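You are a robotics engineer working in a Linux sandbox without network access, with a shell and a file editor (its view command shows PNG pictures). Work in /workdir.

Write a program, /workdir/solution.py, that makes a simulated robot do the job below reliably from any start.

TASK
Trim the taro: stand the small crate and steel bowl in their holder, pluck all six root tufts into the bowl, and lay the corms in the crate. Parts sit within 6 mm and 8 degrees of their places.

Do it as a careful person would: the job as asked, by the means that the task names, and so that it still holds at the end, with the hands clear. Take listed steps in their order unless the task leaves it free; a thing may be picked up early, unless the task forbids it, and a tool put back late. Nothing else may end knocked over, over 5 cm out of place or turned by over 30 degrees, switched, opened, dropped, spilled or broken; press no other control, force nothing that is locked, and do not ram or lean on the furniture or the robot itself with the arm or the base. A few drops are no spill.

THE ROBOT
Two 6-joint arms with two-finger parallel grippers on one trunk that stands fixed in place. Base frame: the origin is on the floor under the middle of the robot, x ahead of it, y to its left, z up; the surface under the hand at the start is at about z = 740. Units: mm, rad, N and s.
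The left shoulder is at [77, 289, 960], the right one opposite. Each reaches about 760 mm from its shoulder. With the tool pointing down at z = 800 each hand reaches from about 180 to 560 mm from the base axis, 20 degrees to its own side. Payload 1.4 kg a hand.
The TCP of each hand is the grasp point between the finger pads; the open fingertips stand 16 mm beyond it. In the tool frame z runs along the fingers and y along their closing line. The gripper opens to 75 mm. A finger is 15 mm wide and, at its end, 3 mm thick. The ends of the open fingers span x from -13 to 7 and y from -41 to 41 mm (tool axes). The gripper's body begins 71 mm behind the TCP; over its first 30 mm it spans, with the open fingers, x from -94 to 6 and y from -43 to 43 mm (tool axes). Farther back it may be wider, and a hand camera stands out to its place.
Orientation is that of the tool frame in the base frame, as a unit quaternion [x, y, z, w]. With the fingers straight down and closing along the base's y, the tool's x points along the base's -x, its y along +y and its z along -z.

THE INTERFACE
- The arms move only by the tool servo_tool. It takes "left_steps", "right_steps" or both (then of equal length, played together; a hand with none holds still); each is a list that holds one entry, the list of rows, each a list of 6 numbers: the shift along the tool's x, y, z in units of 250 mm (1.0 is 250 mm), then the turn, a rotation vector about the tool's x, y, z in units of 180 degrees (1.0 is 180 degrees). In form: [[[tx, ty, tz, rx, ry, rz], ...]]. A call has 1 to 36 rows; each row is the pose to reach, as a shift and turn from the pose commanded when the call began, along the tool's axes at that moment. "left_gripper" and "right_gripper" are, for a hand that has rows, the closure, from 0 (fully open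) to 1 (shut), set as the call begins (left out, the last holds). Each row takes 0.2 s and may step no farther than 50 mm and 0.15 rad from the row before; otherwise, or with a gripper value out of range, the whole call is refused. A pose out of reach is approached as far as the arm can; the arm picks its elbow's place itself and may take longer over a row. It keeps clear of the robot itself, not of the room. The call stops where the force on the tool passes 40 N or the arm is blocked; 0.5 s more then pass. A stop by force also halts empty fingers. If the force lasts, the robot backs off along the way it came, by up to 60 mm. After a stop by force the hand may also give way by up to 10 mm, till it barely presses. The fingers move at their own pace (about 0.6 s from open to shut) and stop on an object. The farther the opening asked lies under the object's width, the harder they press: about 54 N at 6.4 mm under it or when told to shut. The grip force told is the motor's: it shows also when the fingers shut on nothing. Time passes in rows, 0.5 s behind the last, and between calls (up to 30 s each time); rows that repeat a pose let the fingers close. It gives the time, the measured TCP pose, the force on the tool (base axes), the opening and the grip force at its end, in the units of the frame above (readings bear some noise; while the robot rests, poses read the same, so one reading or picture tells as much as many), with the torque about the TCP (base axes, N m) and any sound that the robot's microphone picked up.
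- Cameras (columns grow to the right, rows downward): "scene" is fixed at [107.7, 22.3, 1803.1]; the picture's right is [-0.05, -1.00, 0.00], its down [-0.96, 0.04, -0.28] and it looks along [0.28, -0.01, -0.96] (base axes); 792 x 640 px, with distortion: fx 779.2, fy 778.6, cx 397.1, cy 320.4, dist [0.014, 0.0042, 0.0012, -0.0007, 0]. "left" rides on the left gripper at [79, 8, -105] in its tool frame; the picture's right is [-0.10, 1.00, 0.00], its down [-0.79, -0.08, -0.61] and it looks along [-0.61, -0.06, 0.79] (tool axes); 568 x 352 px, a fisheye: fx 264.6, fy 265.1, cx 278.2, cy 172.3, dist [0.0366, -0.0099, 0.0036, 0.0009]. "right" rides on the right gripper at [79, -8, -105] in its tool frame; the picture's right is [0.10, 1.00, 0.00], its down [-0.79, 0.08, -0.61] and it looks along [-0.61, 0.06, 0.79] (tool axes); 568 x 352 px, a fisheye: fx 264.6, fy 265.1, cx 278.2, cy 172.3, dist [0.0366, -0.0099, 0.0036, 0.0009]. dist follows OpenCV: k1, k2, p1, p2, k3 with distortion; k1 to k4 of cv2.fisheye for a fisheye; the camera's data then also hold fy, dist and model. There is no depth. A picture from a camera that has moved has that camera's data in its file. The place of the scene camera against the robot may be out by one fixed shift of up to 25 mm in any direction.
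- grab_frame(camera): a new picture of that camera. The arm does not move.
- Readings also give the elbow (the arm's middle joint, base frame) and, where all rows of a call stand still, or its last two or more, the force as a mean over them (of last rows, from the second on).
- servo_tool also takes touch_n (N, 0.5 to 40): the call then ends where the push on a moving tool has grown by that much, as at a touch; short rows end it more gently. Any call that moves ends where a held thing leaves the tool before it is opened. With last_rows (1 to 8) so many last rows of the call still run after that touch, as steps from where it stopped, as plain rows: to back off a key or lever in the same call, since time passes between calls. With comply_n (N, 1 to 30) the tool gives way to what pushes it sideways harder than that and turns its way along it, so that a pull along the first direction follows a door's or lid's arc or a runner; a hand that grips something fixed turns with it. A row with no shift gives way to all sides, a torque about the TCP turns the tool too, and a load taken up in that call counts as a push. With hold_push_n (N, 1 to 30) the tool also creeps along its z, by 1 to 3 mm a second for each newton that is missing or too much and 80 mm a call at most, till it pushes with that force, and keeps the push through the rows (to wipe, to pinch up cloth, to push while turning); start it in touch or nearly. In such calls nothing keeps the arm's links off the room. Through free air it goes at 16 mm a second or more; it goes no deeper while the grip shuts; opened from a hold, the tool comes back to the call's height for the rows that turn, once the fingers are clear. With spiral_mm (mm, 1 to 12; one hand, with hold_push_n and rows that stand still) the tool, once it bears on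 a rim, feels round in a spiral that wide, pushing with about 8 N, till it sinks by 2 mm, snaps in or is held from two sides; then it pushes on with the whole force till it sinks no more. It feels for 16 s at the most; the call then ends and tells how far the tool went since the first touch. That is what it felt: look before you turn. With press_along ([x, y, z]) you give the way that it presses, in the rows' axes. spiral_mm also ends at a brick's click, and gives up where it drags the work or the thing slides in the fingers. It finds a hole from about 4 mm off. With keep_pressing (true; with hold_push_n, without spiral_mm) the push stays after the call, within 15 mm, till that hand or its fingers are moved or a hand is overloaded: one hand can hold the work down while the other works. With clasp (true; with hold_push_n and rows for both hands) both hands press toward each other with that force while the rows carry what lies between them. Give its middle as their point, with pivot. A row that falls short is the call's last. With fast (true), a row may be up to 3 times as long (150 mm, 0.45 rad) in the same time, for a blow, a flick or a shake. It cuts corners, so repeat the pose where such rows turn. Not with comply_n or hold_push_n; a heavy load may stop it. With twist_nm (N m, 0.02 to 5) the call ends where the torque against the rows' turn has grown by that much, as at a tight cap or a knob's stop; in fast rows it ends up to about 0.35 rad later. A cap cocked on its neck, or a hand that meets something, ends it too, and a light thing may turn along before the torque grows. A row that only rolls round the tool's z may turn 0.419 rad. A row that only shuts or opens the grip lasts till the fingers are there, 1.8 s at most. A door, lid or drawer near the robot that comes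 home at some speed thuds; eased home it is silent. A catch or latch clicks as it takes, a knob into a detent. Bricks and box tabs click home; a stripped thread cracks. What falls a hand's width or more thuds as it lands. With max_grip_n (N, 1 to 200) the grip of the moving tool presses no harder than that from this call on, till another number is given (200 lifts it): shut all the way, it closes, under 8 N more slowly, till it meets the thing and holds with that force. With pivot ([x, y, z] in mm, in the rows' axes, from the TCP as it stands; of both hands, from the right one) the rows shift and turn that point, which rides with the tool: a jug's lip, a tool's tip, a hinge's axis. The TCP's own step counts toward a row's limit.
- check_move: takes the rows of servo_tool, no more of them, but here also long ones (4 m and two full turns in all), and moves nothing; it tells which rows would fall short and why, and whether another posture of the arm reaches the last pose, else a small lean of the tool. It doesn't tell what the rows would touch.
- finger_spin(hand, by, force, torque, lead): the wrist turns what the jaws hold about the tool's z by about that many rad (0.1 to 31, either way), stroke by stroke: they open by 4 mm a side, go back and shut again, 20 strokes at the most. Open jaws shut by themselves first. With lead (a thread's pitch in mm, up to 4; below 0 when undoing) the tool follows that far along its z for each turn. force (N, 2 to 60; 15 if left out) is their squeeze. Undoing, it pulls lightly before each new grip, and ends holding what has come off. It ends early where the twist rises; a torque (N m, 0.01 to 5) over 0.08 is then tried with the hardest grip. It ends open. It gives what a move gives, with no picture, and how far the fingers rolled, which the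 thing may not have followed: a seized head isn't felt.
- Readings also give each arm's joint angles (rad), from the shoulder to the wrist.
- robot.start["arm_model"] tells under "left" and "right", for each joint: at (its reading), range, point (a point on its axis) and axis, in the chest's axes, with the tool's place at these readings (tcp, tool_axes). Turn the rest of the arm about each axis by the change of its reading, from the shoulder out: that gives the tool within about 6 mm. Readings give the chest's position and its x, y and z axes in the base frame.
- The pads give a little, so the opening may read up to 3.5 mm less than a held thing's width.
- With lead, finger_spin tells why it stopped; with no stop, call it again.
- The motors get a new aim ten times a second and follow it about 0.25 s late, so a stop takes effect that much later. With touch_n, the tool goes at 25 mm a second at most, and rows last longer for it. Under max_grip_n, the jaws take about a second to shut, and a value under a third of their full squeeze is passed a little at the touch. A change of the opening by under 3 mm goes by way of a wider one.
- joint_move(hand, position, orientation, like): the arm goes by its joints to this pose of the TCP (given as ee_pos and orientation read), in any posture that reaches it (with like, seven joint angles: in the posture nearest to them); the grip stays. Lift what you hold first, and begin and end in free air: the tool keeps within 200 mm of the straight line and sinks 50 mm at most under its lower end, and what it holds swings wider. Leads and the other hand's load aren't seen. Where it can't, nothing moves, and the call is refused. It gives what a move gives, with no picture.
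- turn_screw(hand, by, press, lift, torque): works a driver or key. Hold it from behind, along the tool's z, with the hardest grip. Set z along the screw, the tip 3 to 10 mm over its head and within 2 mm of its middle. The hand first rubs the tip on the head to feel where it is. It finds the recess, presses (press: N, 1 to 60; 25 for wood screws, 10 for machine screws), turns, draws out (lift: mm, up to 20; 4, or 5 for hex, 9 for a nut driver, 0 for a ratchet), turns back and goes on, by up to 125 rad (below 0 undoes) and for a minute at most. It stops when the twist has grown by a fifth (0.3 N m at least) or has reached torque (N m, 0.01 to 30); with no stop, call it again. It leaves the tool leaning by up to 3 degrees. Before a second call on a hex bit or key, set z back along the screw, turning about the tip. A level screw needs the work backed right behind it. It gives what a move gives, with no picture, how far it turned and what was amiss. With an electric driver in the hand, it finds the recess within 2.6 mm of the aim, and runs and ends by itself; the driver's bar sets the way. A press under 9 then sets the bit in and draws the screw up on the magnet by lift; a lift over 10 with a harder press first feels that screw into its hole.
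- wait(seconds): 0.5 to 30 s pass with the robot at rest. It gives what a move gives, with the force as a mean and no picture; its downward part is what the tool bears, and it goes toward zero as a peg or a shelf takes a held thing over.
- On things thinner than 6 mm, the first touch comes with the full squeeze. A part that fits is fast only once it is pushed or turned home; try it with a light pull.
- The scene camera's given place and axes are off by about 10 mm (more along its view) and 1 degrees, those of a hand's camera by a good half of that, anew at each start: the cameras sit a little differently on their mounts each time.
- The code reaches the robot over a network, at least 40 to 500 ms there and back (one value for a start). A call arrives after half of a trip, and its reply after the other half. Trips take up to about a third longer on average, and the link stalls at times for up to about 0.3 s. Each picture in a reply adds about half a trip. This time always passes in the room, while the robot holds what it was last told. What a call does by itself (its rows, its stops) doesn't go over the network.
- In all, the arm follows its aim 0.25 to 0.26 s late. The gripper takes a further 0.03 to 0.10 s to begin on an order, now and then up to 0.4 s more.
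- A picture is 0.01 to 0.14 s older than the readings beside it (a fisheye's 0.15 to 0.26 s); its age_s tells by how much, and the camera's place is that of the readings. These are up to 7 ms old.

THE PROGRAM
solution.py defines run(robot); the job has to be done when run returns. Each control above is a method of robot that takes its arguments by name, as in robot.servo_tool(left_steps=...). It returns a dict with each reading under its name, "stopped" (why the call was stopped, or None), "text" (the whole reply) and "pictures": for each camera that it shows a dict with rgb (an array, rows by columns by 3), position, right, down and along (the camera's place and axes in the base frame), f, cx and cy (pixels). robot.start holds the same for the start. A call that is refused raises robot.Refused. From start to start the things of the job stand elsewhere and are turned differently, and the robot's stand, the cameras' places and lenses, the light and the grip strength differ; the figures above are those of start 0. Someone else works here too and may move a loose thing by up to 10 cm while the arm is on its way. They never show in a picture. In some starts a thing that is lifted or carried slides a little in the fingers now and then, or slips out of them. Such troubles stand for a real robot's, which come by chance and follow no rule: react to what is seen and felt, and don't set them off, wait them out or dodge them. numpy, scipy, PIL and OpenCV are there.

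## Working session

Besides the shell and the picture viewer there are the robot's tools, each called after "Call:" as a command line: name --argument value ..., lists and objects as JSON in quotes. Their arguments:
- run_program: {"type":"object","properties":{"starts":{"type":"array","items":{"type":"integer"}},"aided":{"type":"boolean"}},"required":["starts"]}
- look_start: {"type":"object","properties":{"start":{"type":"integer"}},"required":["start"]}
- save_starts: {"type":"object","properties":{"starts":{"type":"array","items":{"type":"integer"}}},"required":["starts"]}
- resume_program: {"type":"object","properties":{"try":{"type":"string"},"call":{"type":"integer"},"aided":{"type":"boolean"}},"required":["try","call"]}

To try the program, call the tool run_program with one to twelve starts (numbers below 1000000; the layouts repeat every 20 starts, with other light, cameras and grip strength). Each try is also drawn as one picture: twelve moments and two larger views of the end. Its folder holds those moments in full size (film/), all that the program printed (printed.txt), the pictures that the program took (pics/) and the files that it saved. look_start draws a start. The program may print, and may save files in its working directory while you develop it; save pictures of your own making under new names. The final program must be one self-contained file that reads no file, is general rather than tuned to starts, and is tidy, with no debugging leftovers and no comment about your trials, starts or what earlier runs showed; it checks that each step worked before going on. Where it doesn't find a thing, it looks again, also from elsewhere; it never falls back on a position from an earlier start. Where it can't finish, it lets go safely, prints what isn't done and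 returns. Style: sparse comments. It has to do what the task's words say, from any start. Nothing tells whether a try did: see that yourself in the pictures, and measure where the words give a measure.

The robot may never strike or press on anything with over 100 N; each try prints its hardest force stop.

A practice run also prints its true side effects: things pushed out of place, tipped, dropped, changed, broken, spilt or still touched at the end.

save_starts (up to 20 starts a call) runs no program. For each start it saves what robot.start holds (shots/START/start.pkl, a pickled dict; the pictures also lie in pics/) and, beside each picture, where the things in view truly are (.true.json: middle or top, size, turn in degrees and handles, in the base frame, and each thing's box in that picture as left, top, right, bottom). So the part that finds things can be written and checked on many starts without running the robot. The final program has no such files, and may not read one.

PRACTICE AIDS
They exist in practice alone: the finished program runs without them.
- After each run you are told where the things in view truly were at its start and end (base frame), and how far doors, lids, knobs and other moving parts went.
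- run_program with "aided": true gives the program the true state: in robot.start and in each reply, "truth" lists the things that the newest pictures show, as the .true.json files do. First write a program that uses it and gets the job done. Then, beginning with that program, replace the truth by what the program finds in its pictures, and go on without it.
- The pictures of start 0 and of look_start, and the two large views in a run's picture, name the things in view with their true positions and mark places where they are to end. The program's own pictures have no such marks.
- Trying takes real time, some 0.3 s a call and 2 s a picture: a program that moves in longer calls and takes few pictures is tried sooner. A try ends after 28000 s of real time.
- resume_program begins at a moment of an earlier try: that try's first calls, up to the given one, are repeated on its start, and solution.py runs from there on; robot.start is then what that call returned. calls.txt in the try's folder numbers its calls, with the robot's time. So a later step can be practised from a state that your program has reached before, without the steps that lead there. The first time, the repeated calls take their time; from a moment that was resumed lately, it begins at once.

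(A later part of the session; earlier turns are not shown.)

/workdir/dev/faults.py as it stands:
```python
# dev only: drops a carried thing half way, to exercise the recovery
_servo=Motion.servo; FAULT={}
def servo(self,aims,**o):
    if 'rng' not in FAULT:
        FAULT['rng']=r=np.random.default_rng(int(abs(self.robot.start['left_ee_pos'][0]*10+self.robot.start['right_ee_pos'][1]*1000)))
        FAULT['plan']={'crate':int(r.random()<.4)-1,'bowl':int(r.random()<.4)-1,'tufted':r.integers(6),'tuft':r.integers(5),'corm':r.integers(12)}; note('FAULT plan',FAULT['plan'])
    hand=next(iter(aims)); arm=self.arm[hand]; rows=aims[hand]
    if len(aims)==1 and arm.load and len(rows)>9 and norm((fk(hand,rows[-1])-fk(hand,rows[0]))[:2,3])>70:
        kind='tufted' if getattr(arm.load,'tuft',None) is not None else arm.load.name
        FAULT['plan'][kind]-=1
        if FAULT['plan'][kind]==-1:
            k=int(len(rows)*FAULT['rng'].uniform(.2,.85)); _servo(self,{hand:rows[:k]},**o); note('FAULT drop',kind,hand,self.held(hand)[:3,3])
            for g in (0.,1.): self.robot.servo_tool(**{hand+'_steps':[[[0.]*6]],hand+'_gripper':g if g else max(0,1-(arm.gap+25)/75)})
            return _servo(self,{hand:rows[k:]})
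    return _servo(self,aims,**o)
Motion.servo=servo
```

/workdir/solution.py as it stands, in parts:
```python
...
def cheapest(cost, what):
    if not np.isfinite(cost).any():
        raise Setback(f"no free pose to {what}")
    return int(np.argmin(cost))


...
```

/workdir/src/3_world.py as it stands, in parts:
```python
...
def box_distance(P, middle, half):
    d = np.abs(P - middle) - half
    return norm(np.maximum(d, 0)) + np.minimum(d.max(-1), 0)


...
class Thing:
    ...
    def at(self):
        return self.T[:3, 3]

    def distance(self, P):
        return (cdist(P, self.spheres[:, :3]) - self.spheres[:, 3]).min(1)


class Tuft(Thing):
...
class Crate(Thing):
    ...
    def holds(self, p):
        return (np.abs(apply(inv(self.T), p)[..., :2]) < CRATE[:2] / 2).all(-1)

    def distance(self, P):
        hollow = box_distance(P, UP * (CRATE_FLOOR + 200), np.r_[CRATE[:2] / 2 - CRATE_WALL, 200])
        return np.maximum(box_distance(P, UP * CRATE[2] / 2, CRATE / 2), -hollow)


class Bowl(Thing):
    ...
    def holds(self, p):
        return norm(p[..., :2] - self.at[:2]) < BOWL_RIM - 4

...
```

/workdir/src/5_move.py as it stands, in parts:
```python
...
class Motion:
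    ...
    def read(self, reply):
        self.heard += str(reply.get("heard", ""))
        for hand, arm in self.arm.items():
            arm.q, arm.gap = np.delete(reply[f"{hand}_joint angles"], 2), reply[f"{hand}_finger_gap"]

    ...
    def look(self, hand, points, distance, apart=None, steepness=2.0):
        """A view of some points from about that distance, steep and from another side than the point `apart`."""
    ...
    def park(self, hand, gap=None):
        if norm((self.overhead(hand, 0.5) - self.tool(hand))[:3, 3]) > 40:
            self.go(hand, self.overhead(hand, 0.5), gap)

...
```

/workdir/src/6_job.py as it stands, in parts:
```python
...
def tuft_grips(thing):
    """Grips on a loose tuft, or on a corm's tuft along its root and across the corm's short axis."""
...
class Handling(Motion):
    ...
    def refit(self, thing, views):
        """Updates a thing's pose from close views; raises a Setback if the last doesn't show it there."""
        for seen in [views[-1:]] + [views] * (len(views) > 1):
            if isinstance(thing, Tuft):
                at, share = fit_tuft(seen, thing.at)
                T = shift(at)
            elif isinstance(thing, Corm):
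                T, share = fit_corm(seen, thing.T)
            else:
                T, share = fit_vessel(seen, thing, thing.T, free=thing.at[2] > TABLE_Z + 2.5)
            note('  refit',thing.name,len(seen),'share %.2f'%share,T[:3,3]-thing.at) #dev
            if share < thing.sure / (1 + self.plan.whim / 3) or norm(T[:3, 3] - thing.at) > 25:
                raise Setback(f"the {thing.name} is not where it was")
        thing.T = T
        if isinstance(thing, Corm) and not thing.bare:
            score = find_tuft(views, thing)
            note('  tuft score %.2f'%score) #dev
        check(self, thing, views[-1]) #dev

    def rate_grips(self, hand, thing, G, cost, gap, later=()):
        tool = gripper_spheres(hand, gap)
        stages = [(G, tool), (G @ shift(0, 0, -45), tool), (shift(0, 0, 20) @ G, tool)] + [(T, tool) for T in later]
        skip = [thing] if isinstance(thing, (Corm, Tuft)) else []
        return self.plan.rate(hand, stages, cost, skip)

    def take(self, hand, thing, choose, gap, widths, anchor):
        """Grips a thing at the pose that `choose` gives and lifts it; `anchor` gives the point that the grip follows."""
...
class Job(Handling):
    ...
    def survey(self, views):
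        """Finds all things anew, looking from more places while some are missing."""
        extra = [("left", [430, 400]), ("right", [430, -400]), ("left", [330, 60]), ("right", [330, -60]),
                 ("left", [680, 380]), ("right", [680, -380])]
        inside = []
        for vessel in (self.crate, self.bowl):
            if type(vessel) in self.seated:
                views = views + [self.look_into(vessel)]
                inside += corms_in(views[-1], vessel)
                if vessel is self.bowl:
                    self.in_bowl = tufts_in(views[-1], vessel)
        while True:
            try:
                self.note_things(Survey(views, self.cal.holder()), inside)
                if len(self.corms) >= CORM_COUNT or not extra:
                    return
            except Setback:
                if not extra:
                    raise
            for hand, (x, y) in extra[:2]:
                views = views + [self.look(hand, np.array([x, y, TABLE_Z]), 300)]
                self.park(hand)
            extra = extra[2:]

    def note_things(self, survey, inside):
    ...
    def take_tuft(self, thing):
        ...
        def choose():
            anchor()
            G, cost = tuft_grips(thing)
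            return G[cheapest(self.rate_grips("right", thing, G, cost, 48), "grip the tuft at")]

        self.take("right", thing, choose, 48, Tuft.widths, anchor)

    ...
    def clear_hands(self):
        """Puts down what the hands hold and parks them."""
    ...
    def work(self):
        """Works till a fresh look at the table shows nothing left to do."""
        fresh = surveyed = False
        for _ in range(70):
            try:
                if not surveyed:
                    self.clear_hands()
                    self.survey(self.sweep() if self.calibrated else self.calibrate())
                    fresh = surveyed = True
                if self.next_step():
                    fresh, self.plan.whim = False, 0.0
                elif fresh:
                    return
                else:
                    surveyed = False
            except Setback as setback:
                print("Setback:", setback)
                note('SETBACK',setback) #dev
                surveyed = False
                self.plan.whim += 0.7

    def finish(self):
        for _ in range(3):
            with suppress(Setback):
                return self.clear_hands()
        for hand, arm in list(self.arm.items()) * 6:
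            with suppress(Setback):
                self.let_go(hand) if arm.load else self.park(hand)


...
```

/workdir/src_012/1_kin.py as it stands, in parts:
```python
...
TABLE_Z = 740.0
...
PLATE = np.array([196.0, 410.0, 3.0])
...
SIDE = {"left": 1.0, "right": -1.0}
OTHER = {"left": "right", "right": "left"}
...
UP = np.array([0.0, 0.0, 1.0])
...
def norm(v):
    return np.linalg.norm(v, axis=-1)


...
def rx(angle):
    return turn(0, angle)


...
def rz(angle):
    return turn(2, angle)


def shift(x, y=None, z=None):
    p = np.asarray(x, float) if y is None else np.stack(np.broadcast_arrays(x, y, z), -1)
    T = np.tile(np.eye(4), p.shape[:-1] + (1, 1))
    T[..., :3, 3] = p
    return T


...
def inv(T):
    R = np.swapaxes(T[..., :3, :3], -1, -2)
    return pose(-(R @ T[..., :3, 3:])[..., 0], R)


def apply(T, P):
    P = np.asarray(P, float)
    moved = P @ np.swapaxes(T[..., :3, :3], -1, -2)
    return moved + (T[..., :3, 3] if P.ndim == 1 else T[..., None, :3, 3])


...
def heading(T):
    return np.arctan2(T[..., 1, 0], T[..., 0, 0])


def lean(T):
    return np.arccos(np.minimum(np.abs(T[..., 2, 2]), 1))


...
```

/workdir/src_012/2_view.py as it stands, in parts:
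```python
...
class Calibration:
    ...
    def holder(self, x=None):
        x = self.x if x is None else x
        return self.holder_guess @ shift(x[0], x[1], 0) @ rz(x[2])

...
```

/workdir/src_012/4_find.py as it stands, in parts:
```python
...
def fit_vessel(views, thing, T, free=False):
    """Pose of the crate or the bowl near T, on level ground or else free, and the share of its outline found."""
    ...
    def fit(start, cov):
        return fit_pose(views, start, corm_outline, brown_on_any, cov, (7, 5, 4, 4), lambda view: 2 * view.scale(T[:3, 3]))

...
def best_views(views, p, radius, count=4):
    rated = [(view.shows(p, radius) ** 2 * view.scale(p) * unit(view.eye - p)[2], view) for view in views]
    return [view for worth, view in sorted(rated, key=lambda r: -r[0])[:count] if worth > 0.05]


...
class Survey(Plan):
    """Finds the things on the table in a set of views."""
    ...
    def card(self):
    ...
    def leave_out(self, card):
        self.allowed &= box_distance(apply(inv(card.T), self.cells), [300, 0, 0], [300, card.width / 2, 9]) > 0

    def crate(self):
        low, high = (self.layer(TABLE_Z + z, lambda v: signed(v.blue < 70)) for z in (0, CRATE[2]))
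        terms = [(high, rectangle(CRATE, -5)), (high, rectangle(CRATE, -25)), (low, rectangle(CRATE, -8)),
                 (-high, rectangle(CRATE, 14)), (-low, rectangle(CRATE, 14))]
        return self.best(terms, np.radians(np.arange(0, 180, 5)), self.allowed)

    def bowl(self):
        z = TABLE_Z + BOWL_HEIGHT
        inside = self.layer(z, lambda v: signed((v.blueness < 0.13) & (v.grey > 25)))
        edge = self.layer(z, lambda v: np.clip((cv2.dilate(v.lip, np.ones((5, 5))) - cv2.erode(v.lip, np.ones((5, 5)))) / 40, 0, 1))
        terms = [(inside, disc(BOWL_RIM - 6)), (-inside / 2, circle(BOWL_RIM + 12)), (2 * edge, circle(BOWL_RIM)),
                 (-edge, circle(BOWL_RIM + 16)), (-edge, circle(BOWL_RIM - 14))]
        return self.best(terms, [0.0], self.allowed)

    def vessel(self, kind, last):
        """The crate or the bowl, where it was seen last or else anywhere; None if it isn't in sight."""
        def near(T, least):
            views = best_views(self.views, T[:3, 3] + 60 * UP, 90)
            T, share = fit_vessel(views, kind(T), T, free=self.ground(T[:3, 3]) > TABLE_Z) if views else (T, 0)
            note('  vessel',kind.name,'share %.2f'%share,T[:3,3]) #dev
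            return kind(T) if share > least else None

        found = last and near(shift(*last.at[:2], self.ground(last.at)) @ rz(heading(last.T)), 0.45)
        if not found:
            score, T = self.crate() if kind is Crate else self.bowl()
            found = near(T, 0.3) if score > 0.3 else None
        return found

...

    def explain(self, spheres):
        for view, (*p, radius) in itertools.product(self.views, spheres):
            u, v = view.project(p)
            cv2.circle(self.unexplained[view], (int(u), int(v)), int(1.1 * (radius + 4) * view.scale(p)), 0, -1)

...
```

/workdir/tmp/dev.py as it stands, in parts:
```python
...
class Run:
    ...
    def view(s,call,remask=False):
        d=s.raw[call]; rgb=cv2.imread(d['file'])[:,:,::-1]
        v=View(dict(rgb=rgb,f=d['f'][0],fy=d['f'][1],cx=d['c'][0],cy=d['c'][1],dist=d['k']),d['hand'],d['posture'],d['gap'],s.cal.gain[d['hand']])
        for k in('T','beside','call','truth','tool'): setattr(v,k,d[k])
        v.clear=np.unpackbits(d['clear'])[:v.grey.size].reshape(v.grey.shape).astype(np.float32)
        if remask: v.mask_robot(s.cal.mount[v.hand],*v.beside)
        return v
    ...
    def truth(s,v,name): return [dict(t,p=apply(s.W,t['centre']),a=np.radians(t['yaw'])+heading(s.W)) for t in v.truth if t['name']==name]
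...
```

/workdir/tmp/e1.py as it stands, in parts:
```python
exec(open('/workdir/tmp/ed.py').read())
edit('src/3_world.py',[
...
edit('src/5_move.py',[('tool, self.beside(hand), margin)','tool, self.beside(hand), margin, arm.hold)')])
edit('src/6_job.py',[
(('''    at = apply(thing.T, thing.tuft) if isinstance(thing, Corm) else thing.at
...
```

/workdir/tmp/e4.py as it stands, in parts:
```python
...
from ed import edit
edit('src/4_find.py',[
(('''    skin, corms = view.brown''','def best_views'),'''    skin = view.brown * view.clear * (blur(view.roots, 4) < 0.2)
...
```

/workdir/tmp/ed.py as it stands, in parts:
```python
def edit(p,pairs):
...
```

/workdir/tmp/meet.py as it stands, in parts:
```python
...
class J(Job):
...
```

View /workdir/tmp/a.png

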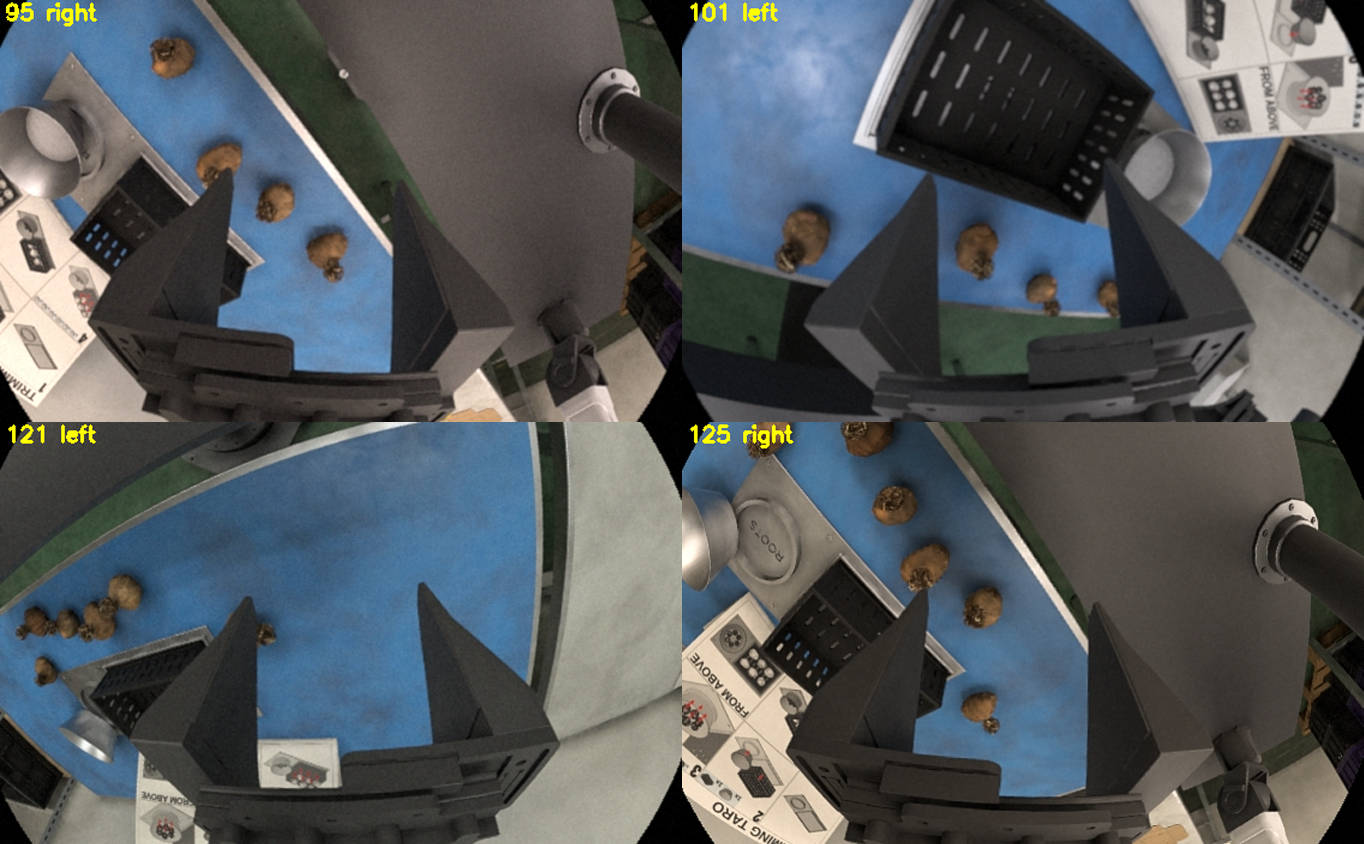

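```bash
cd /workdir; cat > tmp/e2.py <<'E'
exec(open('/workdir/tmp/ed.py').read())
edit('src/4_find.py',[
(('''    def vessel(self, kind, last):''','''    def explain('''),
'''    def vessel_near(self, kind, T):
        """Pose of the crate or the bowl near T, which may be perched on the holder, and the share of its outline found."""
        views, free = best_views(self.views, T[:3, 3] + 60 * UP, 90), self.off_plate(T[:3, 3]) < 45
        starts = [T] + [T @ shift(0, 0, 12) @ rz(a) @ rx(0.2) @ rz(-a) for a in np.arange(6) * np.pi / 3] * int(free)
        best = (T, 0)
        for start in starts:
            if views and best[1] < 0.55:
                best = max(best, fit_vessel(views, kind(T), start, free), key=lambda fit: fit[1])
        note('  vessel',kind.name,'share %.2f'%best[1],best[0][:3,3]) #dev
        return best

    def vessel(self, kind, last):
        """The crate or the bowl, where it was seen last or else anywhere; None if it isn't in sight."""
        if last:
            T, share = self.vessel_near(kind, shift(*last.at[:2], self.ground(last.at)) @ rz(heading(last.T)))
            if share > 0.45:
                return kind(T)
        score, T = self.crate() if kind is Crate else self.bowl()
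        T, share = self.vessel_near(kind, T)
        return kind(T) if share > 0.3 and score + share > 0.6 else None

    def off_plate(self, p):
        return box_distance(apply(inv(self.holder), p)[:2], 0.0, PLATE[:2] / 2)

    def ground(self, p):
        return TABLE_Z + PLATE[2] * (self.off_plate(p) < 0)

'''),
])
edit('src/6_job.py',[
('''        extra = [("left", [430, 400]), ("right", [430, -400]), ("left", [330, 60]), ("right", [330, -60]),
                 ("left", [680, 380]), ("right", [680, -380])]
''','''        extra = [(x, y) for x, y in ((-60, 140), (-90, 400), (-190, 60), (140, 380))]
'''),
('''            for hand, (x, y) in extra[:2]:
                views = views + [self.look(hand, np.array([x, y, TABLE_Z]), 300)]
                self.park(hand)
            extra = extra[2:]
''','''            x, y = extra.pop(0)
            for hand, side in SIDE.items():
                self.park(OTHER[hand])
                views = views + [self.look(hand, apply(self.cal.holder(), [x, side * y, 0]), 300)]
'''),
('extra = [(x, y) for x, y in ((-60, 140), (-90, 400), (-190, 60), (140, 380))]','extra = [(-60, 140), (-90, 430), (-190, 60), (140, 400)]'),
])
E
python tmp/e2.py; cat > tmp/t1.py <<'E'
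exec(open('/workdir/tmp/dev.py').read())
note=lambda *a:print(*a)
for n,cc in (('012_start38',(101,119,133)),('012_start31',(131,149,163))):
    R=Run(n)
    for c in cc:
        cs=[k for k in R.calls if k<=c][-7:]; vs=[R.view(k) for k in cs]
        t=[t for v in vs for t in R.truth(v,'steel bowl')][0]
        S=Survey(vs,R.cal.holder()); S.leave_out(S.card()); t0=time.time(); b=S.vessel(Bowl,None); print(n,c,b and (apply(b.T,31.5*UP)-t['p'],np.degrees(lean(b.T))),t['tilt'],'%.1fs'%(time.time()-t0))
E
python tmp/t1.py
```

```text
  vessel bowl share 0.45 [ 518.76 -315.91  751.72]
012_start38 101 (array([-3.35,  4.11, -4.4 ]), np.float64(11.38389519049154)) 15 0.6s
  vessel bowl share 0.33 [ 524.87 -308.62  738.24]
012_start38 119 (array([  2.79,   6.04, -17.28]), np.float64(1.9667910550221146)) 15 0.6s
  vessel bowl share 0.46 [ 521.23 -317.67  751.83]
012_start38 133 (array([-1.54,  2.74, -4.4 ]), np.float64(12.302376930264904)) 15 0.5s
  vessel bowl share 0.78 [ 524.16 -368.23  750.58]
012_start31 131 (array([-1.32, -1.47,  0.42]), np.float64(11.739824824710935)) 13 0.2s
  vessel bowl share 0.79 [ 527.97 -366.12  748.28]
012_start31 149 (array([ 2.28,  0.81, -1.83]), np.float64(11.296568208167976)) 13 0.2s
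  vessel bowl share 0.89 [ 526.25 -365.73  750.29]
012_start31 163 (array([0.8 , 0.91, 0.1 ]), np.float64(11.971749595943503)) 13 0.2s
```

```bash
cd /workdir; cat > tmp/e2.py <<'E'
exec(open('/workdir/tmp/ed.py').read())
edit('src/6_job.py',[('free=thing.at[2] > TABLE_Z + 2.5)','free=thing.at[2] > TABLE_Z + 2.5 or lean(thing.T) > 0.015)')])
E
python tmp/e2.py; cat > tmp/t1.py <<'E'
__name__='x'; exec(open('/workdir/tmp/meet.py').read())
for hx,hy in ((470,-70),(620,-70)):
  j=J(hx,hy); print(hx,hy)
  for x in range(120,-141,-20):
    row=''
    for y in range(220,-241,-12):
        p=np.array([hx+x,hy+y,TABLE_Z+12.5]); p[2]+=3*(abs(x)<98 and abs(y)<205)+5*j.crate.holds(p)
        if j.plan.distance(p[None])[0]<11 or j.bowl.holds(p) and norm((p-j.bowl.at)[:2])<52: row+=' '; continue
        t=Tuft(shift(p)); c=j.rate_grips('right',t,*tuft_grips(t),40).min(); row+='X' if not np.isfinite(c) else '%d'%min(c/2,9)
    print(row)
E
time python tmp/t1.py
```

```text
470 -70
                                       
                                       
X                      XXXXXXXXXX431110
X   XXXXXXXXXXXXXXXX   XXX       X52100
X   X443332222222334   X          X2100
X   X332222221111224   X           4200
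X   X322222111111114               X200
5   X322221111111114   X           4200
4   X433322221111234   X          X2100
3   XX755555655445XX   X6X       432100
3                      3334445444321100
1                                   000
100000001111111111111110000000000000000
000000000000000000000000000000000000000
620 -70
                                       
                                       
X                      XXXXXXXXXXXX5432
X   XXXXXXXXXXXXXXXX   XXX       XXX421
X   XXXXXXXXXXXXXXXX   X          XX321
X   XXXXXXX4444444XX   X           5421
X   XXXXXXXX7644XXXX               6311
X   XXXXXXXXXXXXXXXX   X           4311
X   XXXXXXXXXXXXXXXX   X          X3210
X   XXXXXXXXXXXXXXXX   XXX       432100
X                      4333444443321100
3                                   000
111111111111111111111100000000000000000
111111111110000000000000000000000000000
real	2m12.459s
user	1m56.632s
sys	0m15.983s
```

```bash
cd /workdir; cat > tmp/e2.py <<'E'
exec(open('/workdir/tmp/ed.py').read())
edit('src/6_job.py',[
('''            return G[cheapest(self.rate_grips("right", thing, G, cost, 48), "grip the tuft at")]

        self.take("right", thing, choose, 48, Tuft.widths, anchor)''',
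'''            return G[cheapest(self.rate_grips("right", thing, G, cost, gap), "grip the tuft at")]

        gap = 48 if isinstance(thing, Corm) else 40
        self.take("right", thing, choose, gap, Tuft.widths, anchor)'''),
('''            except Setback as setback:
                print("Setback:", setback)
''','''            except (Setback, ValueError) as setback:
                print("Setback:", setback)
                if not isinstance(setback, Setback): note(traceback.format_exc()) #dev
'''),
('''            with suppress(Setback):
                return self.clear_hands()''','''            with suppress(Setback, ValueError):
                return self.clear_hands()'''),
])
E
python tmp/e2.py; cat dev/fake.py | head -30; python build.py dev/log.py dev/faults.py; python -c "import ast;ast.parse(open('solution.py').read())"
```

```text
"""Offline smoke test: a robot that follows its aims exactly and shows black pictures."""
import pickle,numpy as np
from scipy.spatial.transform import Rotation as Ro
class Fake:
    class Refused(Exception): pass
    def __init__(s,n=0):
        s.start=pickle.load(open(f'/workdir/shots/{n}/start.pkl','rb')); s.T={}; s.gap={}; s.t=0
        for h in('left','right'):
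            T=np.eye(4); T[:3,3]=s.start[h+'_ee_pos']; T[:3,:3]=Ro.from_quat(s.start[h+'_orientation']).as_matrix(); s.T[h]=T; s.gap[h]=75.
    def rep(s):
        r={'stopped':None,'text':'','time':s.t}
        for h,T in s.T.items(): r.update({h+'_ee_pos':T[:3,3].tolist(),h+'_orientation':Ro.from_matrix(T[:3,:3]).as_quat().tolist(),h+'_finger_gap':s.gap[h],h+'_finger_force':0,h+'_ft_force':[0,0,0]})
        return r
    def servo_tool(s,**kw):
        for h in s.T:
            if h+'_steps' in kw:
                rows=np.array(kw[h+'_steps'][0]); assert len(rows)<=36; last=np.eye(4)
                for r in rows:
                    D=np.eye(4); D[:3,3]=r[:3]*250; D[:3,:3]=Ro.from_rotvec(r[3:]*np.pi).as_matrix(); E=np.linalg.inv(last)@D; last=D
                    assert np.linalg.norm(E[:3,3])<=50 and Ro.from_matrix(E[:3,:3]).magnitude()<=.15,(E,)
                s.T[h]=s.T[h]@D
                if h+'_gripper' in kw: s.gap[h]=75*(1-kw[h+'_gripper'])
        s.t+=.2*len(rows)+.7
        return s.rep()
    def wait(s,seconds): s.t+=seconds; return s.rep()
    def grab_frame(s,camera): return {'stopped':None,'text':'','pictures':{camera:s.start['pictures'][camera]},'truth':s.start.get('truth')}
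2085 lines
```

Call:
run_program --starts '[30,31,35,36,38,24,26,28]' --aided true

```text
start 30: the program ran to its end; ended at 1658 s after 670 calls; force stops 0; side effects: trim corm on the floor; picture: runs/013_start30/film.png
truly, at the start (base frame, mm): small crate middle [657.0, 372.0, 777.0], turned -84.0 degrees; steel bowl middle [627.0, -356.0, 771.0], turned -158.0 degrees; taro corm middle [519.0, 198.0, 761.0], turned -15.0 degrees; root tuft middle [520.0, 209.0, 796.0], turned -15.0 degrees; taro corm middle [427.0, 54.0, 760.0], turned 15.0 degrees; root tuft middle [429.0, 43.0, 791.0], turned 15.0 degrees; taro corm middle [450.0, -28.0, 759.0], turned 2.0 degrees; root tuft middle [449.0, -27.0, 793.0], turned 2.0 degrees; taro corm middle [491.0, -109.0, 758.0], turned -9.0 degrees; root tuft middle [482.0, -119.0, 786.0], turned -9.0 degrees; taro corm middle [437.0, -396.0, 760.0], turned 148.0 degrees; root tuft middle [442.0, -394.0, 794.0], turned 148.0 degrees; taro corm middle [435.0, -225.0, 759.0], turned 45.0 degrees; root tuft middle [424.0, -215.0, 789.0], turned 45.0 degrees
truly, at the end (base frame, mm): small crate middle [621.0, 13.0, 781.0], turned -90.0 degrees; steel bowl middle [619.0, -194.0, 775.0], turned -143.0 degrees; taro corm middle [645.0, -60.0, 770.0], turned -6.0 degrees; root tuft middle [600.0, -175.0, 761.0], turned 2.0 degrees; taro corm middle [585.0, 20.0, 770.0], turned -49.0 degrees; root tuft middle [600.0, -201.0, 760.0], turned 4.0 degrees; taro corm middle [658.0, 17.0, 769.0], turned -92.0 degrees; root tuft middle [646.0, -220.0, 761.0], turned -10.0 degrees; taro corm middle [590.0, 75.0, 769.0], turned -159.0 degrees; root tuft middle [637.0, -163.0, 760.0], turned 123.0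 degrees; taro corm middle [655.0, 76.0, 769.0], turned 120.0 degrees; root tuft middle [654.0, -181.0, 760.0], turned -179.0 degrees; taro corm middle [210.0, -203.0, 20.0], turned 146.0 degrees; root tuft middle [622.0, -225.0, 761.0], turned 81.0 degrees
5 corms are seen in the crate

start 31: the program ran to its end; ended at 1557 s after 674 calls; force stops 0; side effects: none; picture: runs/013_start31/film.png
truly, at the start (base frame, mm): small crate middle [380.0, 252.0, 777.0], turned -103.0 degrees; steel bowl middle [526.0, -451.0, 771.0], turned 137.0 degrees; taro corm middle [384.0, 76.0, 761.0], turned 0.0 degrees; root tuft middle [383.0, 87.0, 796.0], turned 0.0 degrees; taro corm middle [277.0, -46.0, 760.0], turned 15.0 degrees; root tuft middle [279.0, -57.0, 791.0], turned 15.0 degrees; taro corm middle [300.0, -128.0, 759.0], turned 2.0 degrees; root tuft middle [299.0, -127.0, 793.0], turned 2.0 degrees; taro corm middle [283.0, -205.0, 758.0], turned -32.0 degrees; root tuft middle [271.0, -211.0, 786.0], turned -32.0 degrees; taro corm middle [254.0, -284.0, 760.0], turned 0.0 degrees; root tuft middle [250.0, -288.0, 794.0], turned 0.0 degrees; taro corm middle [347.0, -375.0, 759.0], turned -12.0 degrees; root tuft middle [350.0, -361.0, 789.0], turned -12.0 degrees; leaflet middle [710.0, -89.0, 873.0], turned -103.0 degrees
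truly, at the end (base frame, mm): small crate middle [469.0, -91.0, 781.0], turned -89.0 degrees; steel bowl middle [469.0, -295.0, 775.0], turned 170.0 degrees; taro corm middle [495.0, -157.0, 769.0], turned -140.0 degrees; root tuft middle [533.0, -181.0, 761.0], turned 1.0 degrees; taro corm middle [444.0, -161.0, 769.0], turned -55.0 degrees; root tuft middle [503.0, -290.0, 760.0], turned -24.0 degrees; taro corm middle [437.0, -88.0, 768.0], turned -64.0 degrees; root tuft middle [436.0, -304.0, 760.0], turned 106.0 degrees; taro corm middle [442.0, -27.0, 768.0], turned -48.0 degrees; root tuft middle [475.0, -287.0, 760.0], turned -48.0 degrees; taro corm middle [502.0, -25.0, 769.0], turned -102.0 degrees; root tuft middle [477.0, -332.0, 760.0], turned -97.0 degrees; taro corm middle [502.0, -86.0, 768.0], turned 99.0 degrees; root tuft middle [444.0, -278.0, 764.0], turned -49.0 degrees
5 tufts are seen in the bowl

start 35: the program ran to its end; ended at 1104 s after 468 calls; force stops 0; side effects: none; picture: runs/013_start35/film.png
truly, at the start (base frame, mm): small crate middle [449.0, 298.0, 777.0], turned 81.0 degrees; steel bowl middle [476.0, -452.0, 771.0], turned 99.0 degrees; taro corm middle [263.0, 157.0, 761.0], turned -5.0 degrees; root tuft middle [263.0, 168.0, 796.0], turned -5.0 degrees; taro corm middle [277.0, 54.0, 760.0], turned 15.0 degrees; root tuft middle [279.0, 43.0, 791.0], turned 15.0 degrees; taro corm middle [300.0, -28.0, 759.0], turned 2.0 degrees; root tuft middle [299.0, -27.0, 793.0], turned 2.0 degrees; taro corm middle [348.0, -166.0, 758.0], turned -33.0 degrees; root tuft middle [336.0, -172.0, 786.0], turned -33.0 degrees; taro corm middle [295.0, -402.0, 760.0], turned 63.0 degrees; root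 tuft middle [297.0, -408.0, 794.0], turned 63.0 degrees; taro corm middle [405.0, -296.0, 759.0], turned -1.0 degrees; root tuft middle [405.0, -281.0, 789.0], turned -1.0 degrees
truly, at the end (base frame, mm): small crate middle [468.0, 8.0, 781.0], turned 90.0 degrees; steel bowl middle [469.0, -196.0, 775.0], turned 138.0 degrees; taro corm middle [438.0, 74.0, 769.0], turned 100.0 degrees; root tuft middle [463.0, -207.0, 760.0], turned -4.0 degrees; taro corm middle [501.0, -53.0, 769.0], turned -81.0 degrees; root tuft middle [444.0, -175.0, 760.0], turned -3.0 degrees; taro corm middle [434.0, 9.0, 769.0], turned -30.0 degrees; root tuft middle [502.0, -211.0, 761.0], turned -13.0 degrees; taro corm middle [500.0, 74.0, 768.0], turned -79.0 degrees; root tuft middle [476.0, -172.0, 760.0], turned -31.0 degrees; taro corm middle [437.0, -60.0, 769.0], turned -88.0 degrees; root tuft middle [505.0, -186.0, 763.0], turned -165.0 degrees; taro corm middle [498.0, 5.0, 768.0], turned -81.0 degrees; root tuft middle [431.0, -205.0, 762.0], turned -39.0 degrees
Done.

start 36: the program ran to its end; ended at 1406 s after 576 calls; force stops 0; side effects: none; picture: runs/013_start36/film.png
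truly, at the start (base frame, mm): small crate middle [510.0, 470.0, 777.0], turned -8.0 degrees; steel bowl middle [485.0, -331.0, 771.0], turned -168.0 degrees; taro corm middle [462.0, 268.0, 761.0], turned -41.0 degrees; root tuft middle [469.0, 277.0, 796.0], turned -41.0 degrees; taro corm middle [377.0, 154.0, 760.0], turned 15.0 degrees; root tuft middle [379.0, 143.0, 791.0], turned 15.0 degrees; taro corm middle [400.0, 72.0, 759.0], turned 2.0 degrees; root tuft middle [399.0, 73.0, 793.0], turned 2.0 degrees; taro corm middle [438.0, -18.0, 758.0], turned -21.0 degrees; root tuft middle [427.0, -27.0, 786.0], turned -21.0 degrees; taro corm middle [374.0, -94.0, 760.0], turned 2.0 degrees; root tuft middle [371.0, -98.0, 794.0], turned 2.0 degrees; taro corm middle [401.0, -183.0, 759.0], turned 33.0 degrees; root tuft middle [393.0, -171.0, 789.0], turned 33.0 degrees
truly, at the end (base frame, mm): small crate middle [571.0, 111.0, 781.0], turned -89.0 degrees; steel bowl middle [569.0, -94.0, 775.0], turned -119.0 degrees; taro corm middle [599.0, 176.0, 769.0], turned -105.0 degrees; root tuft middle [599.0, -115.0, 762.0], turned 97.0 degrees; taro corm middle [603.0, 37.0, 769.0], turned 121.0 degrees; root tuft middle [571.0, -56.0, 761.0], turned -115.0 degrees; taro corm middle [542.0, 112.0, 769.0], turned -27.0 degrees; root tuft middle [537.0, -93.0, 761.0], turned -175.0 degrees; taro corm middle [531.0, 48.0, 769.0], turned -169.0 degrees; root tuft middle [597.0, -88.0, 759.0], turned -62.0 degrees; taro corm middle [541.0, 181.0, 769.0], turned -156.0 degrees; root tuft middle [569.0, -123.0, 760.0], turned 87.0 degrees; taro corm middle [601.0, 111.0, 768.0], turned -149.0 degrees; root tuft middle [566.0, -82.0, 761.0], turned 82.0 degrees
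Done.

start 38: the program ran to its end; ended at 1632 s after 684 calls; force stops 0; side effects: none; picture: runs/013_start38/film.png
truly, at the start (base frame, mm): small crate middle [457.0, 263.0, 777.0], turned -132.0 degrees; steel bowl middle [488.0, -427.0, 771.0], turned 89.0 degrees; taro corm middle [318.0, 55.0, 761.0], turned 2.0 degrees; root tuft middle [316.0, 66.0, 796.0], turned 2.0 degrees; taro corm middle [327.0, -46.0, 760.0], turned 15.0 degrees; root tuft middle [329.0, -57.0, 791.0], turned 15.0 degrees; taro corm middle [350.0, -128.0, 759.0], turned 2.0 degrees; root tuft middle [349.0, -127.0, 793.0], turned 2.0 degrees; taro corm middle [309.0, -258.0, 758.0], turned -17.0 degrees; root tuft middle [298.0, -267.0, 786.0], turned -17.0 degrees; taro corm middle [349.0, -522.0, 760.0], turned 38.0 degrees; root tuft middle [349.0, -527.0, 794.0], turned 38.0 degrees; taro corm middle [312.0, -416.0, 759.0], turned 36.0 degrees; root tuft middle [304.0, -405.0, 789.0], turned 36.0 degrees
truly, at the end (base frame, mm): small crate middle [516.0, -93.0, 781.0], turned 90.0 degrees; steel bowl middle [519.0, -295.0, 775.0], turned 26.0 degrees; taro corm middle [497.0, -160.0, 771.0], turned 99.0 degrees; root tuft middle [497.0, -284.0, 761.0], turned -80.0 degrees; taro corm middle [485.0, -88.0, 769.0], turned -87.0 degrees; root tuft middle [550.0, -304.0, 760.0], turned -82.0 degrees; taro corm middle [548.0, -154.0, 768.0], turned 135.0 degrees; root tuft middle [632.0, -332.0, 752.0], turned 87.0 degrees; taro corm middle [554.0, -20.0, 769.0], turned -112.0 degrees; root tuft middle [534.0, -277.0, 760.0], turned -18.0 degrees; taro corm middle [557.0, -102.0, 770.0], turned -57.0 degrees; root tuft middle [482.0, -309.0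, 763.0], turned 38.0 degrees; taro corm middle [494.0, -25.0, 768.0], turned -178.0 degrees; root tuft middle [520.0, -309.0, 760.0], turned -20.0 degrees
5 tufts are seen in the bowl

start 24: the program ran to its end; ended at 1352 s after 563 calls; force stops 0; side effects: none; picture: runs/013_start24/film.png
truly, at the start (base frame, mm): small crate middle [657.0, 242.0, 777.0], turned -16.0 degrees; steel bowl middle [570.0, -384.0, 771.0], turned 79.0 degrees; taro corm middle [477.0, 135.0, 761.0], turned -17.0 degrees; root tuft middle [479.0, 145.0, 796.0], turned -17.0 degrees; taro corm middle [427.0, 4.0, 760.0], turned 15.0 degrees; root tuft middle [429.0, -7.0, 791.0], turned 15.0 degrees; taro corm middle [450.0, -78.0, 759.0], turned 2.0 degrees; root tuft middle [449.0, -77.0, 793.0], turned 2.0 degrees; taro corm middle [469.0, -165.0, 758.0], turned -19.0 degrees; root tuft middle [459.0, -174.0, 786.0], turned -19.0 degrees; taro corm middle [480.0, -241.0, 760.0], turned 4.0 degrees; root tuft middle [476.0, -246.0, 794.0], turned 4.0 degrees; taro corm middle [427.0, -359.0, 759.0], turned 37.0 degrees; root tuft middle [419.0, -348.0, 789.0], turned 37.0 degrees
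truly, at the end (base frame, mm): small crate middle [619.0, -37.0, 781.0], turned -90.0 degrees; steel bowl middle [620.0, -245.0, 775.0], turned 132.0 degrees; taro corm middle [597.0, -100.0, 773.0], turned 178.0 degrees; root tuft middle [593.0, -246.0, 761.0], turned -25.0 degrees; taro corm middle [666.0, -113.0, 768.0], turned 64.0 degrees; root tuft middle [654.0, -259.0, 760.0], turned -50.0 degrees; taro corm middle [600.0, -24.0, 768.0], turned -159.0 degrees; root tuft middle [641.0, -214.0, 761.0], turned 64.0 degrees; taro corm middle [641.0, 22.0, 770.0], turned -53.0 degrees; root tuft middle [559.0, -90.0, 762.0], turned 38.0 degrees; taro corm middle [584.0, 27.0, 769.0], turned 22.0 degrees; root tuft middle [632.0, -272.0, 759.0], turned 3.0 degrees; taro corm middle [654.0, -59.0, 768.0], turned 161.0 degrees; root tuft middle [628.0, -239.0, 760.0], turned -44.0 degrees
5 tufts are seen in the bowl

start 26: the program ran to its end; ended at 1448 s after 615 calls; force stops 0; side effects: none; picture: runs/013_start26/film.png
truly, at the start (base frame, mm): small crate middle [503.0, 250.0, 777.0], turned 114.0 degrees; steel bowl middle [532.0, -476.0, 771.0], turned 113.0 degrees; taro corm middle [390.0, 65.0, 761.0], turned -3.0 degrees; root tuft middle [389.0, 76.0, 796.0], turned -3.0 degrees; taro corm middle [327.0, -46.0, 760.0], turned 15.0 degrees; root tuft middle [329.0, -57.0, 791.0], turned 15.0 degrees; taro corm middle [350.0, -128.0, 759.0], turned 2.0 degrees; root tuft middle [349.0, -127.0, 793.0], turned 2.0 degrees; taro corm middle [309.0, -235.0, 758.0], turned -34.0 degrees; root tuft middle [296.0, -241.0, 786.0], turned -34.0 degrees; taro corm middle [406.0, -287.0, 761.0], turned -7.0 degrees; root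 tuft middle [401.0, -291.0, 794.0], turned -7.0 degrees; taro corm middle [334.0, -378.0, 759.0], turned -13.0 degrees; root tuft middle [337.0, -364.0, 789.0], turned -13.0 degrees; leaflet middle [728.0, -149.0, 873.0], turned -85.0 degrees
truly, at the end (base frame, mm): small crate middle [518.0, -92.0, 781.0], turned 90.0 degrees; steel bowl middle [520.0, -296.0, 775.0], turned 136.0 degrees; taro corm middle [553.0, -155.0, 771.0], turned -117.0 degrees; root tuft middle [539.0, -310.0, 761.0], turned -68.0 degrees; taro corm middle [489.0, -87.0, 769.0], turned 110.0 degrees; root tuft middle [703.0, 449.0, 752.0], turned 166.0 degrees; taro corm middle [485.0, -20.0, 768.0], turned -66.0 degrees; root tuft middle [515.0, -267.0, 761.0], turned 50.0 degrees; taro corm middle [489.0, -160.0, 768.0], turned -3.0 degrees; root tuft middle [509.0, -318.0, 759.0], turned 45.0 degrees; taro corm middle [548.0, -92.0, 770.0], turned 90.0 degrees; root tuft middle [495.0, -284.0, 760.0], turned -46.0 degrees; taro corm middle [551.0, -21.0, 768.0], turned 121.0 degrees; root tuft middle [551.0, -275.0, 761.0], turned -147.0 degrees
5 tufts are seen in the bowl

start 28: the program ran to its end; ended at 1490 s after 552 calls; force stops 0; side effects: none; picture: runs/013_start28/film.png
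truly, at the start (base frame, mm): small crate middle [585.0, 366.0, 777.0], turned 47.0 degrees; steel bowl middle [753.0, -477.0, 771.0], turned 50.0 degrees; taro corm middle [519.0, 164.0, 761.0], turned 27.0 degrees; root tuft middle [513.0, 173.0, 796.0], turned 27.0 degrees; taro corm middle [427.0, 54.0, 760.0], turned 15.0 degrees; root tuft middle [429.0, 43.0, 791.0], turned 15.0 degrees; taro corm middle [450.0, -28.0, 759.0], turned 2.0 degrees; root tuft middle [449.0, -27.0, 793.0], turned 2.0 degrees; taro corm middle [454.0, -218.0, 758.0], turned -8.0 degrees; root tuft middle [446.0, -229.0, 786.0], turned -8.0 degrees; taro corm middle [536.0, -338.0, 760.0], turned -108.0 degrees; root tuft middle [533.0, -333.0, 794.0], turned -108.0 degrees; taro corm middle [433.0, -315.0, 759.0], turned 19.0 degrees; root tuft middle [428.0, -302.0, 789.0], turned 19.0 degrees
truly, at the end (base frame, mm): small crate middle [617.0, 10.0, 781.0], turned 90.0 degrees; steel bowl middle [619.0, -196.0, 775.0], turned 77.0 degrees; taro corm middle [595.0, 4.0, 769.0], turned -16.0 degrees; root tuft middle [585.0, -200.0, 760.0], turned -71.0 degrees; taro corm middle [600.0, 75.0, 769.0], turned 175.0 degrees; root tuft middle [637.0, -166.0, 760.0], turned -61.0 degrees; taro corm middle [587.0, -45.0, 770.0], turned -12.0 degrees; root tuft middle [656.0, -201.0, 761.0], turned -40.0 degrees; taro corm middle [651.0, 87.0, 768.0], turned 149.0 degrees; root tuft middle [613.0, -197.0, 759.0], turned 89.0 degrees; taro corm middle [652.0, -69.0, 769.0], turned -179.0 degrees; root tuft middle [634.0, -224.0, 759.0], turned -86.0 degrees; taro corm middle [655.0, 4.0, 768.0], turned 109.0 degrees; root tuft middle [603.0, -82.0, 761.0], turned -91.0 degrees
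5 tufts are seen in the bowl
```

```bash
cd /workdir; for s in 30 31 35 36 38 24 26 28; do echo == $s; grep -E "SETBACK|FAULT drop|STOP|anew|Trace" runs/013_start$s/dev.txt | cut -c1-90 | sed 's/SETBACK//; s/ slipped from.*//' | tr '\n' ';' | sed 's/\[\([0-9]*\) [0-9]*s\]/\1/g; s/  */ /g'; echo; done
```

```text
== 30
52 STOP time: 139.4;52 the crate;118 FAULT drop bowl right [ 624.04 -355.14 779.71];121 the bowl;185 FAULT drop tufted right [489.56 47.51 877.11];188 the corm;294 FAULT drop tuft right [480.81 21.7 874.99];297 the tuft;329 choose anew [ 2.39 17.48 -20.53];329 no free pose to grip the tuft at;519 FAULT drop corm right [513.52 -91.59 851.5 ];522 the corm;
== 31
51 FAULT drop crate left [388.4 252.68 842.5 ];54 the crate;106 FAULT drop bowl right [ 516.26 -352.24 786.95];109 the bowl;196 FAULT drop tufted right [409.11 118.05 805.43];199 the corm;237 FAULT drop tuft right [500.99 -13.61 863.08];240 the tuft;384 no free pose to grip the tuft at;403 no free pose to grip the tuft at;422 no free pose to grip the tuft at;441 no free pose to grip the tuft at;462 no free pose to grip the tuft at;481 no free pose to grip the tuft at;500 no free pose to grip the tuft at;519 no free pose to grip the tuft at;598 FAULT drop corm right [ 514.32 -128.09 912.37];601 the corm;
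== 35
49 FAULT drop crate left [454.05 287.37 792.68];52 the crate;250 FAULT drop tufted right [406.07 12.38 942.98];253 the corm;292 FAULT drop tuft right [ 493.08 -111.69 886.89];295 the tuft;
== 36
49 FAULT drop crate left [584.46 276.62 848.11];52 the crate;265 FAULT drop tuft right [550.17 -74.13 893.73];268 the tuft;333 FAULT drop tufted right [426.74 17.95 852.8 ];336 the corm;395 FAULT drop corm left [408.43 372.76 883.9 ];398 the corm;516 something keeps the fingers from the corm;
== 38
78 FAULT drop bowl right [ 522.93 -320.67 787.42];81 the bowl;204 FAULT drop tuft right [606.51 -91.46 890.23];207 the tuft;306 FAULT drop tufted right [ 418.12 -491.36 938.22];309 the corm;357 no free pose to grip the tuft at;380 the tuft is not where it was;403 the tuft is not where it was;422 no free pose to grip the tuft at;445 the corm is not where it was;466 no free pose to grip the tuft at;489 the corm is not where it was;510 no free pose to grip the tuft at;624 FAULT drop corm right [450.36 107.06 893.28];627 the corm;
== 24
49 FAULT drop crate left [661.82 43.96 810.76];50 STOP time: 141.5;52 the crate;54 STOP time: 151.0;54 left hand out of reach, approached as far as the arm can;114 FAULT drop bowl right [ 629.04 -253.31 787.8 ];117 the bowl;282 FAULT drop tuft right [577.22 -70.06 898.41];285 the tuft;288 FAULT drop corm left [466.63 254.31 850.55];291 the corm;325 FAULT drop tufted right [529.64 18.69 945.76];328 the corm;371 choose anew [ 6.64 -0.17 -16.73];
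== 26
49 FAULT drop crate left [516.52 162.57 797.69];52 the crate;143 FAULT drop tuft right [444.4 49.15 886.18];146 the tuft;293 FAULT drop tufted right [551.31 8.38 938.33];296 the corm;358 no free pose to grip the tuft at;380 the tuft is not where it was;402 the tuft is not where it was;421 no free pose to grip the tuft at;440 no free pose to grip the tuft at;470 FAULT drop corm left [462.62 215.68 884.88];473 the corm;
== 28
44 the crate is not where it was;90 the bowl is not where it was;126 STOP time: 340.5;126 right hand out of reach, approached as far as the arm can;329 FAULT drop tuft right [521.76 -93.63 888.96];332 the tuft;381 FAULT drop corm left [534.35 393.82 889.35];384 the corm;
```

```bash
cd /workdir; awk -F'[][ ]' '$2>=40 && $2<=75' runs/013_start30/dev.txt | cut -c1-330; grep -A3 "STOP" runs/013_start30/dev.txt | head; echo; grep -A2 STOP runs/013_start24/dev.txt | cut -c1-250; awk -F'[][ ]' '$2>=118 && $2<=130' runs/013_start28/dev.txt | cut -c1-200
```

```text
[40 93s] fingers left 0.63 [ 2.83  1.85 -7.14]
[40 93s] fingers right 0.61 [ 0.43 -3.36  5.75]
[40 93s] learnt share 0.92 [array([ 0.22,  1.2 , -1.05]), array([-0.29,  0.35, -0.35])]
[40 93s]   vessel crate share 0.78 [645.06 377.09 739.2 ]
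[40 93s]   vessel bowl share 0.95 [ 619.11 -349.52  739.97]
[40 93s] survey [('crate', [645.0, 377.0, 739.0], False, 0), ('bowl', [619.0, -350.0, 740.0], False, 0), ('corm', [444.0, -25.0, 760.0], True, False), ('corm', [427.0, -221.0, 759.0], True, False), ('corm', [510.0, 201.0, 760.0], True, False), ('corm', [419.0, 56.0, 760.0], True, False), ('corm', [431.0, -394.0, 760.0], True, Fa
[40 93s] SEAT crate
[40 93s]   wall grip crate cost 3.2 True lean 34
[42 121s]   refit crate 1 share 0.99 [-0.03 -1.78 -1.31]
[42 121s]     truth err crate [ 1.  -0.9 -1.6] yaw 0 tilt 0
[42 121s]   wall grip crate cost 3.2 True lean 34
[44 124s]   refit crate 1 share 0.92 [ 1.12  2.34 -0.41]
[44 124s]   refit crate 2 share 0.85 [ 1.29  0.45 -0.58]
[44 124s]     truth err crate [ 2.4 -0.4 -2.2] yaw 1 tilt 0
[49 133s]     settle 3.6 -> 3.7 in 4
[50 134s]   shut left crate 5.7
[52 139s] STOP time: 139.4
left_finger_force: 41.8
[52 139s] SETBACK the crate slipped from the left hand
[66 166s]   vessel crate share 0.37 [651.37 376.64 739.94]
[66 166s]   vessel crate share 0.95 [670.2  271.31 738.79]
[66 166s]   vessel bowl share 0.75 [ 615.61 -346.81  739.75]
[66 166s] survey [('crate', [670.0, 271.0, 739.0], False, 0), ('bowl', [616.0, -347.0, 740.0], False, 0), ('corm', [443.0, -26.0, 760.0], True, False), ('corm', [429.0, -392.0, 760.0], True, False), ('corm', [425.0, -222.0, 760.0], True, False), ('corm', [506.0, 203.0, 760.0], True, False), ('corm', [418.0, 58.0, 760.0], True, F
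[66 166s] SEAT crate
[66 166s]   wall grip crate cost 3.5 True lean 34
[68 173s]   refit crate 1 share 0.99 [ 2.1  -0.85 -1.87]
[68 173s]     truth err crate [ 0.3  1.  -2.6] yaw -0 tilt 0
[68 173s]   wall grip crate cost 3.5 True lean 34
[70 176s]   refit crate 1 share 0.95 [3.12 2.93 0.66]
[70 176s]   refit crate 2 share 0.64 [3.73 2.5  0.32]
[70 176s]     truth err crate [ 4.1  3.5 -2.3] yaw 0 tilt 0
[52 139s] STOP time: 139.4
left_ee_pos: [657.3, 259.2, 869.0]
left_orientation: [-0.037, 0.936, -0.018, 0.35]
left_ft_force: [-6.6, 0.6, 0.0]

[50 142s] STOP time: 141.5
left_ee_pos: [582.8, 16.6, 860.2]
left_orientation: [0.503, 0.76, -0.239, 0.334]
--
[54 151s] STOP time: 151.0
left_ee_pos: [253.4, 388.8, 1008.7]
left_orientation: [-0.272, 0.96, 0.003, -0.062]
[120 329s]   hover share 0.85 change [ 0.83  0.1   1.61  0.79 -1.21 -0.  ] off [ 1.93 -0.55  1.03  0.69 -0.95 -0.16]
[120 329s]     truth err bowl [ 0.9  0.  -1.5] yaw -49 tilt 5
[121 332s]   way [5.96 3.49 6.  ] [ 8.63  5.02  9.33  2.25 -3.46 -0.02]
[122 334s]   way [-5.26 -3.07  5.  ] [-1.55 -1.7   8.26  2.55 -3.84 -0.08]
[123 336s]   way [-3.45 -2.02 -1.  ] [-1.29  0.95  2.24  0.47 -0.68  0.3 ]
[124 337s]   down [-0.88 -1.09 -0.11 -0.09  0.15  0.03]
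[126 340s] STOP time: 340.5
[126 340s] SETBACK right hand out of reach, approached as far as the arm can
```

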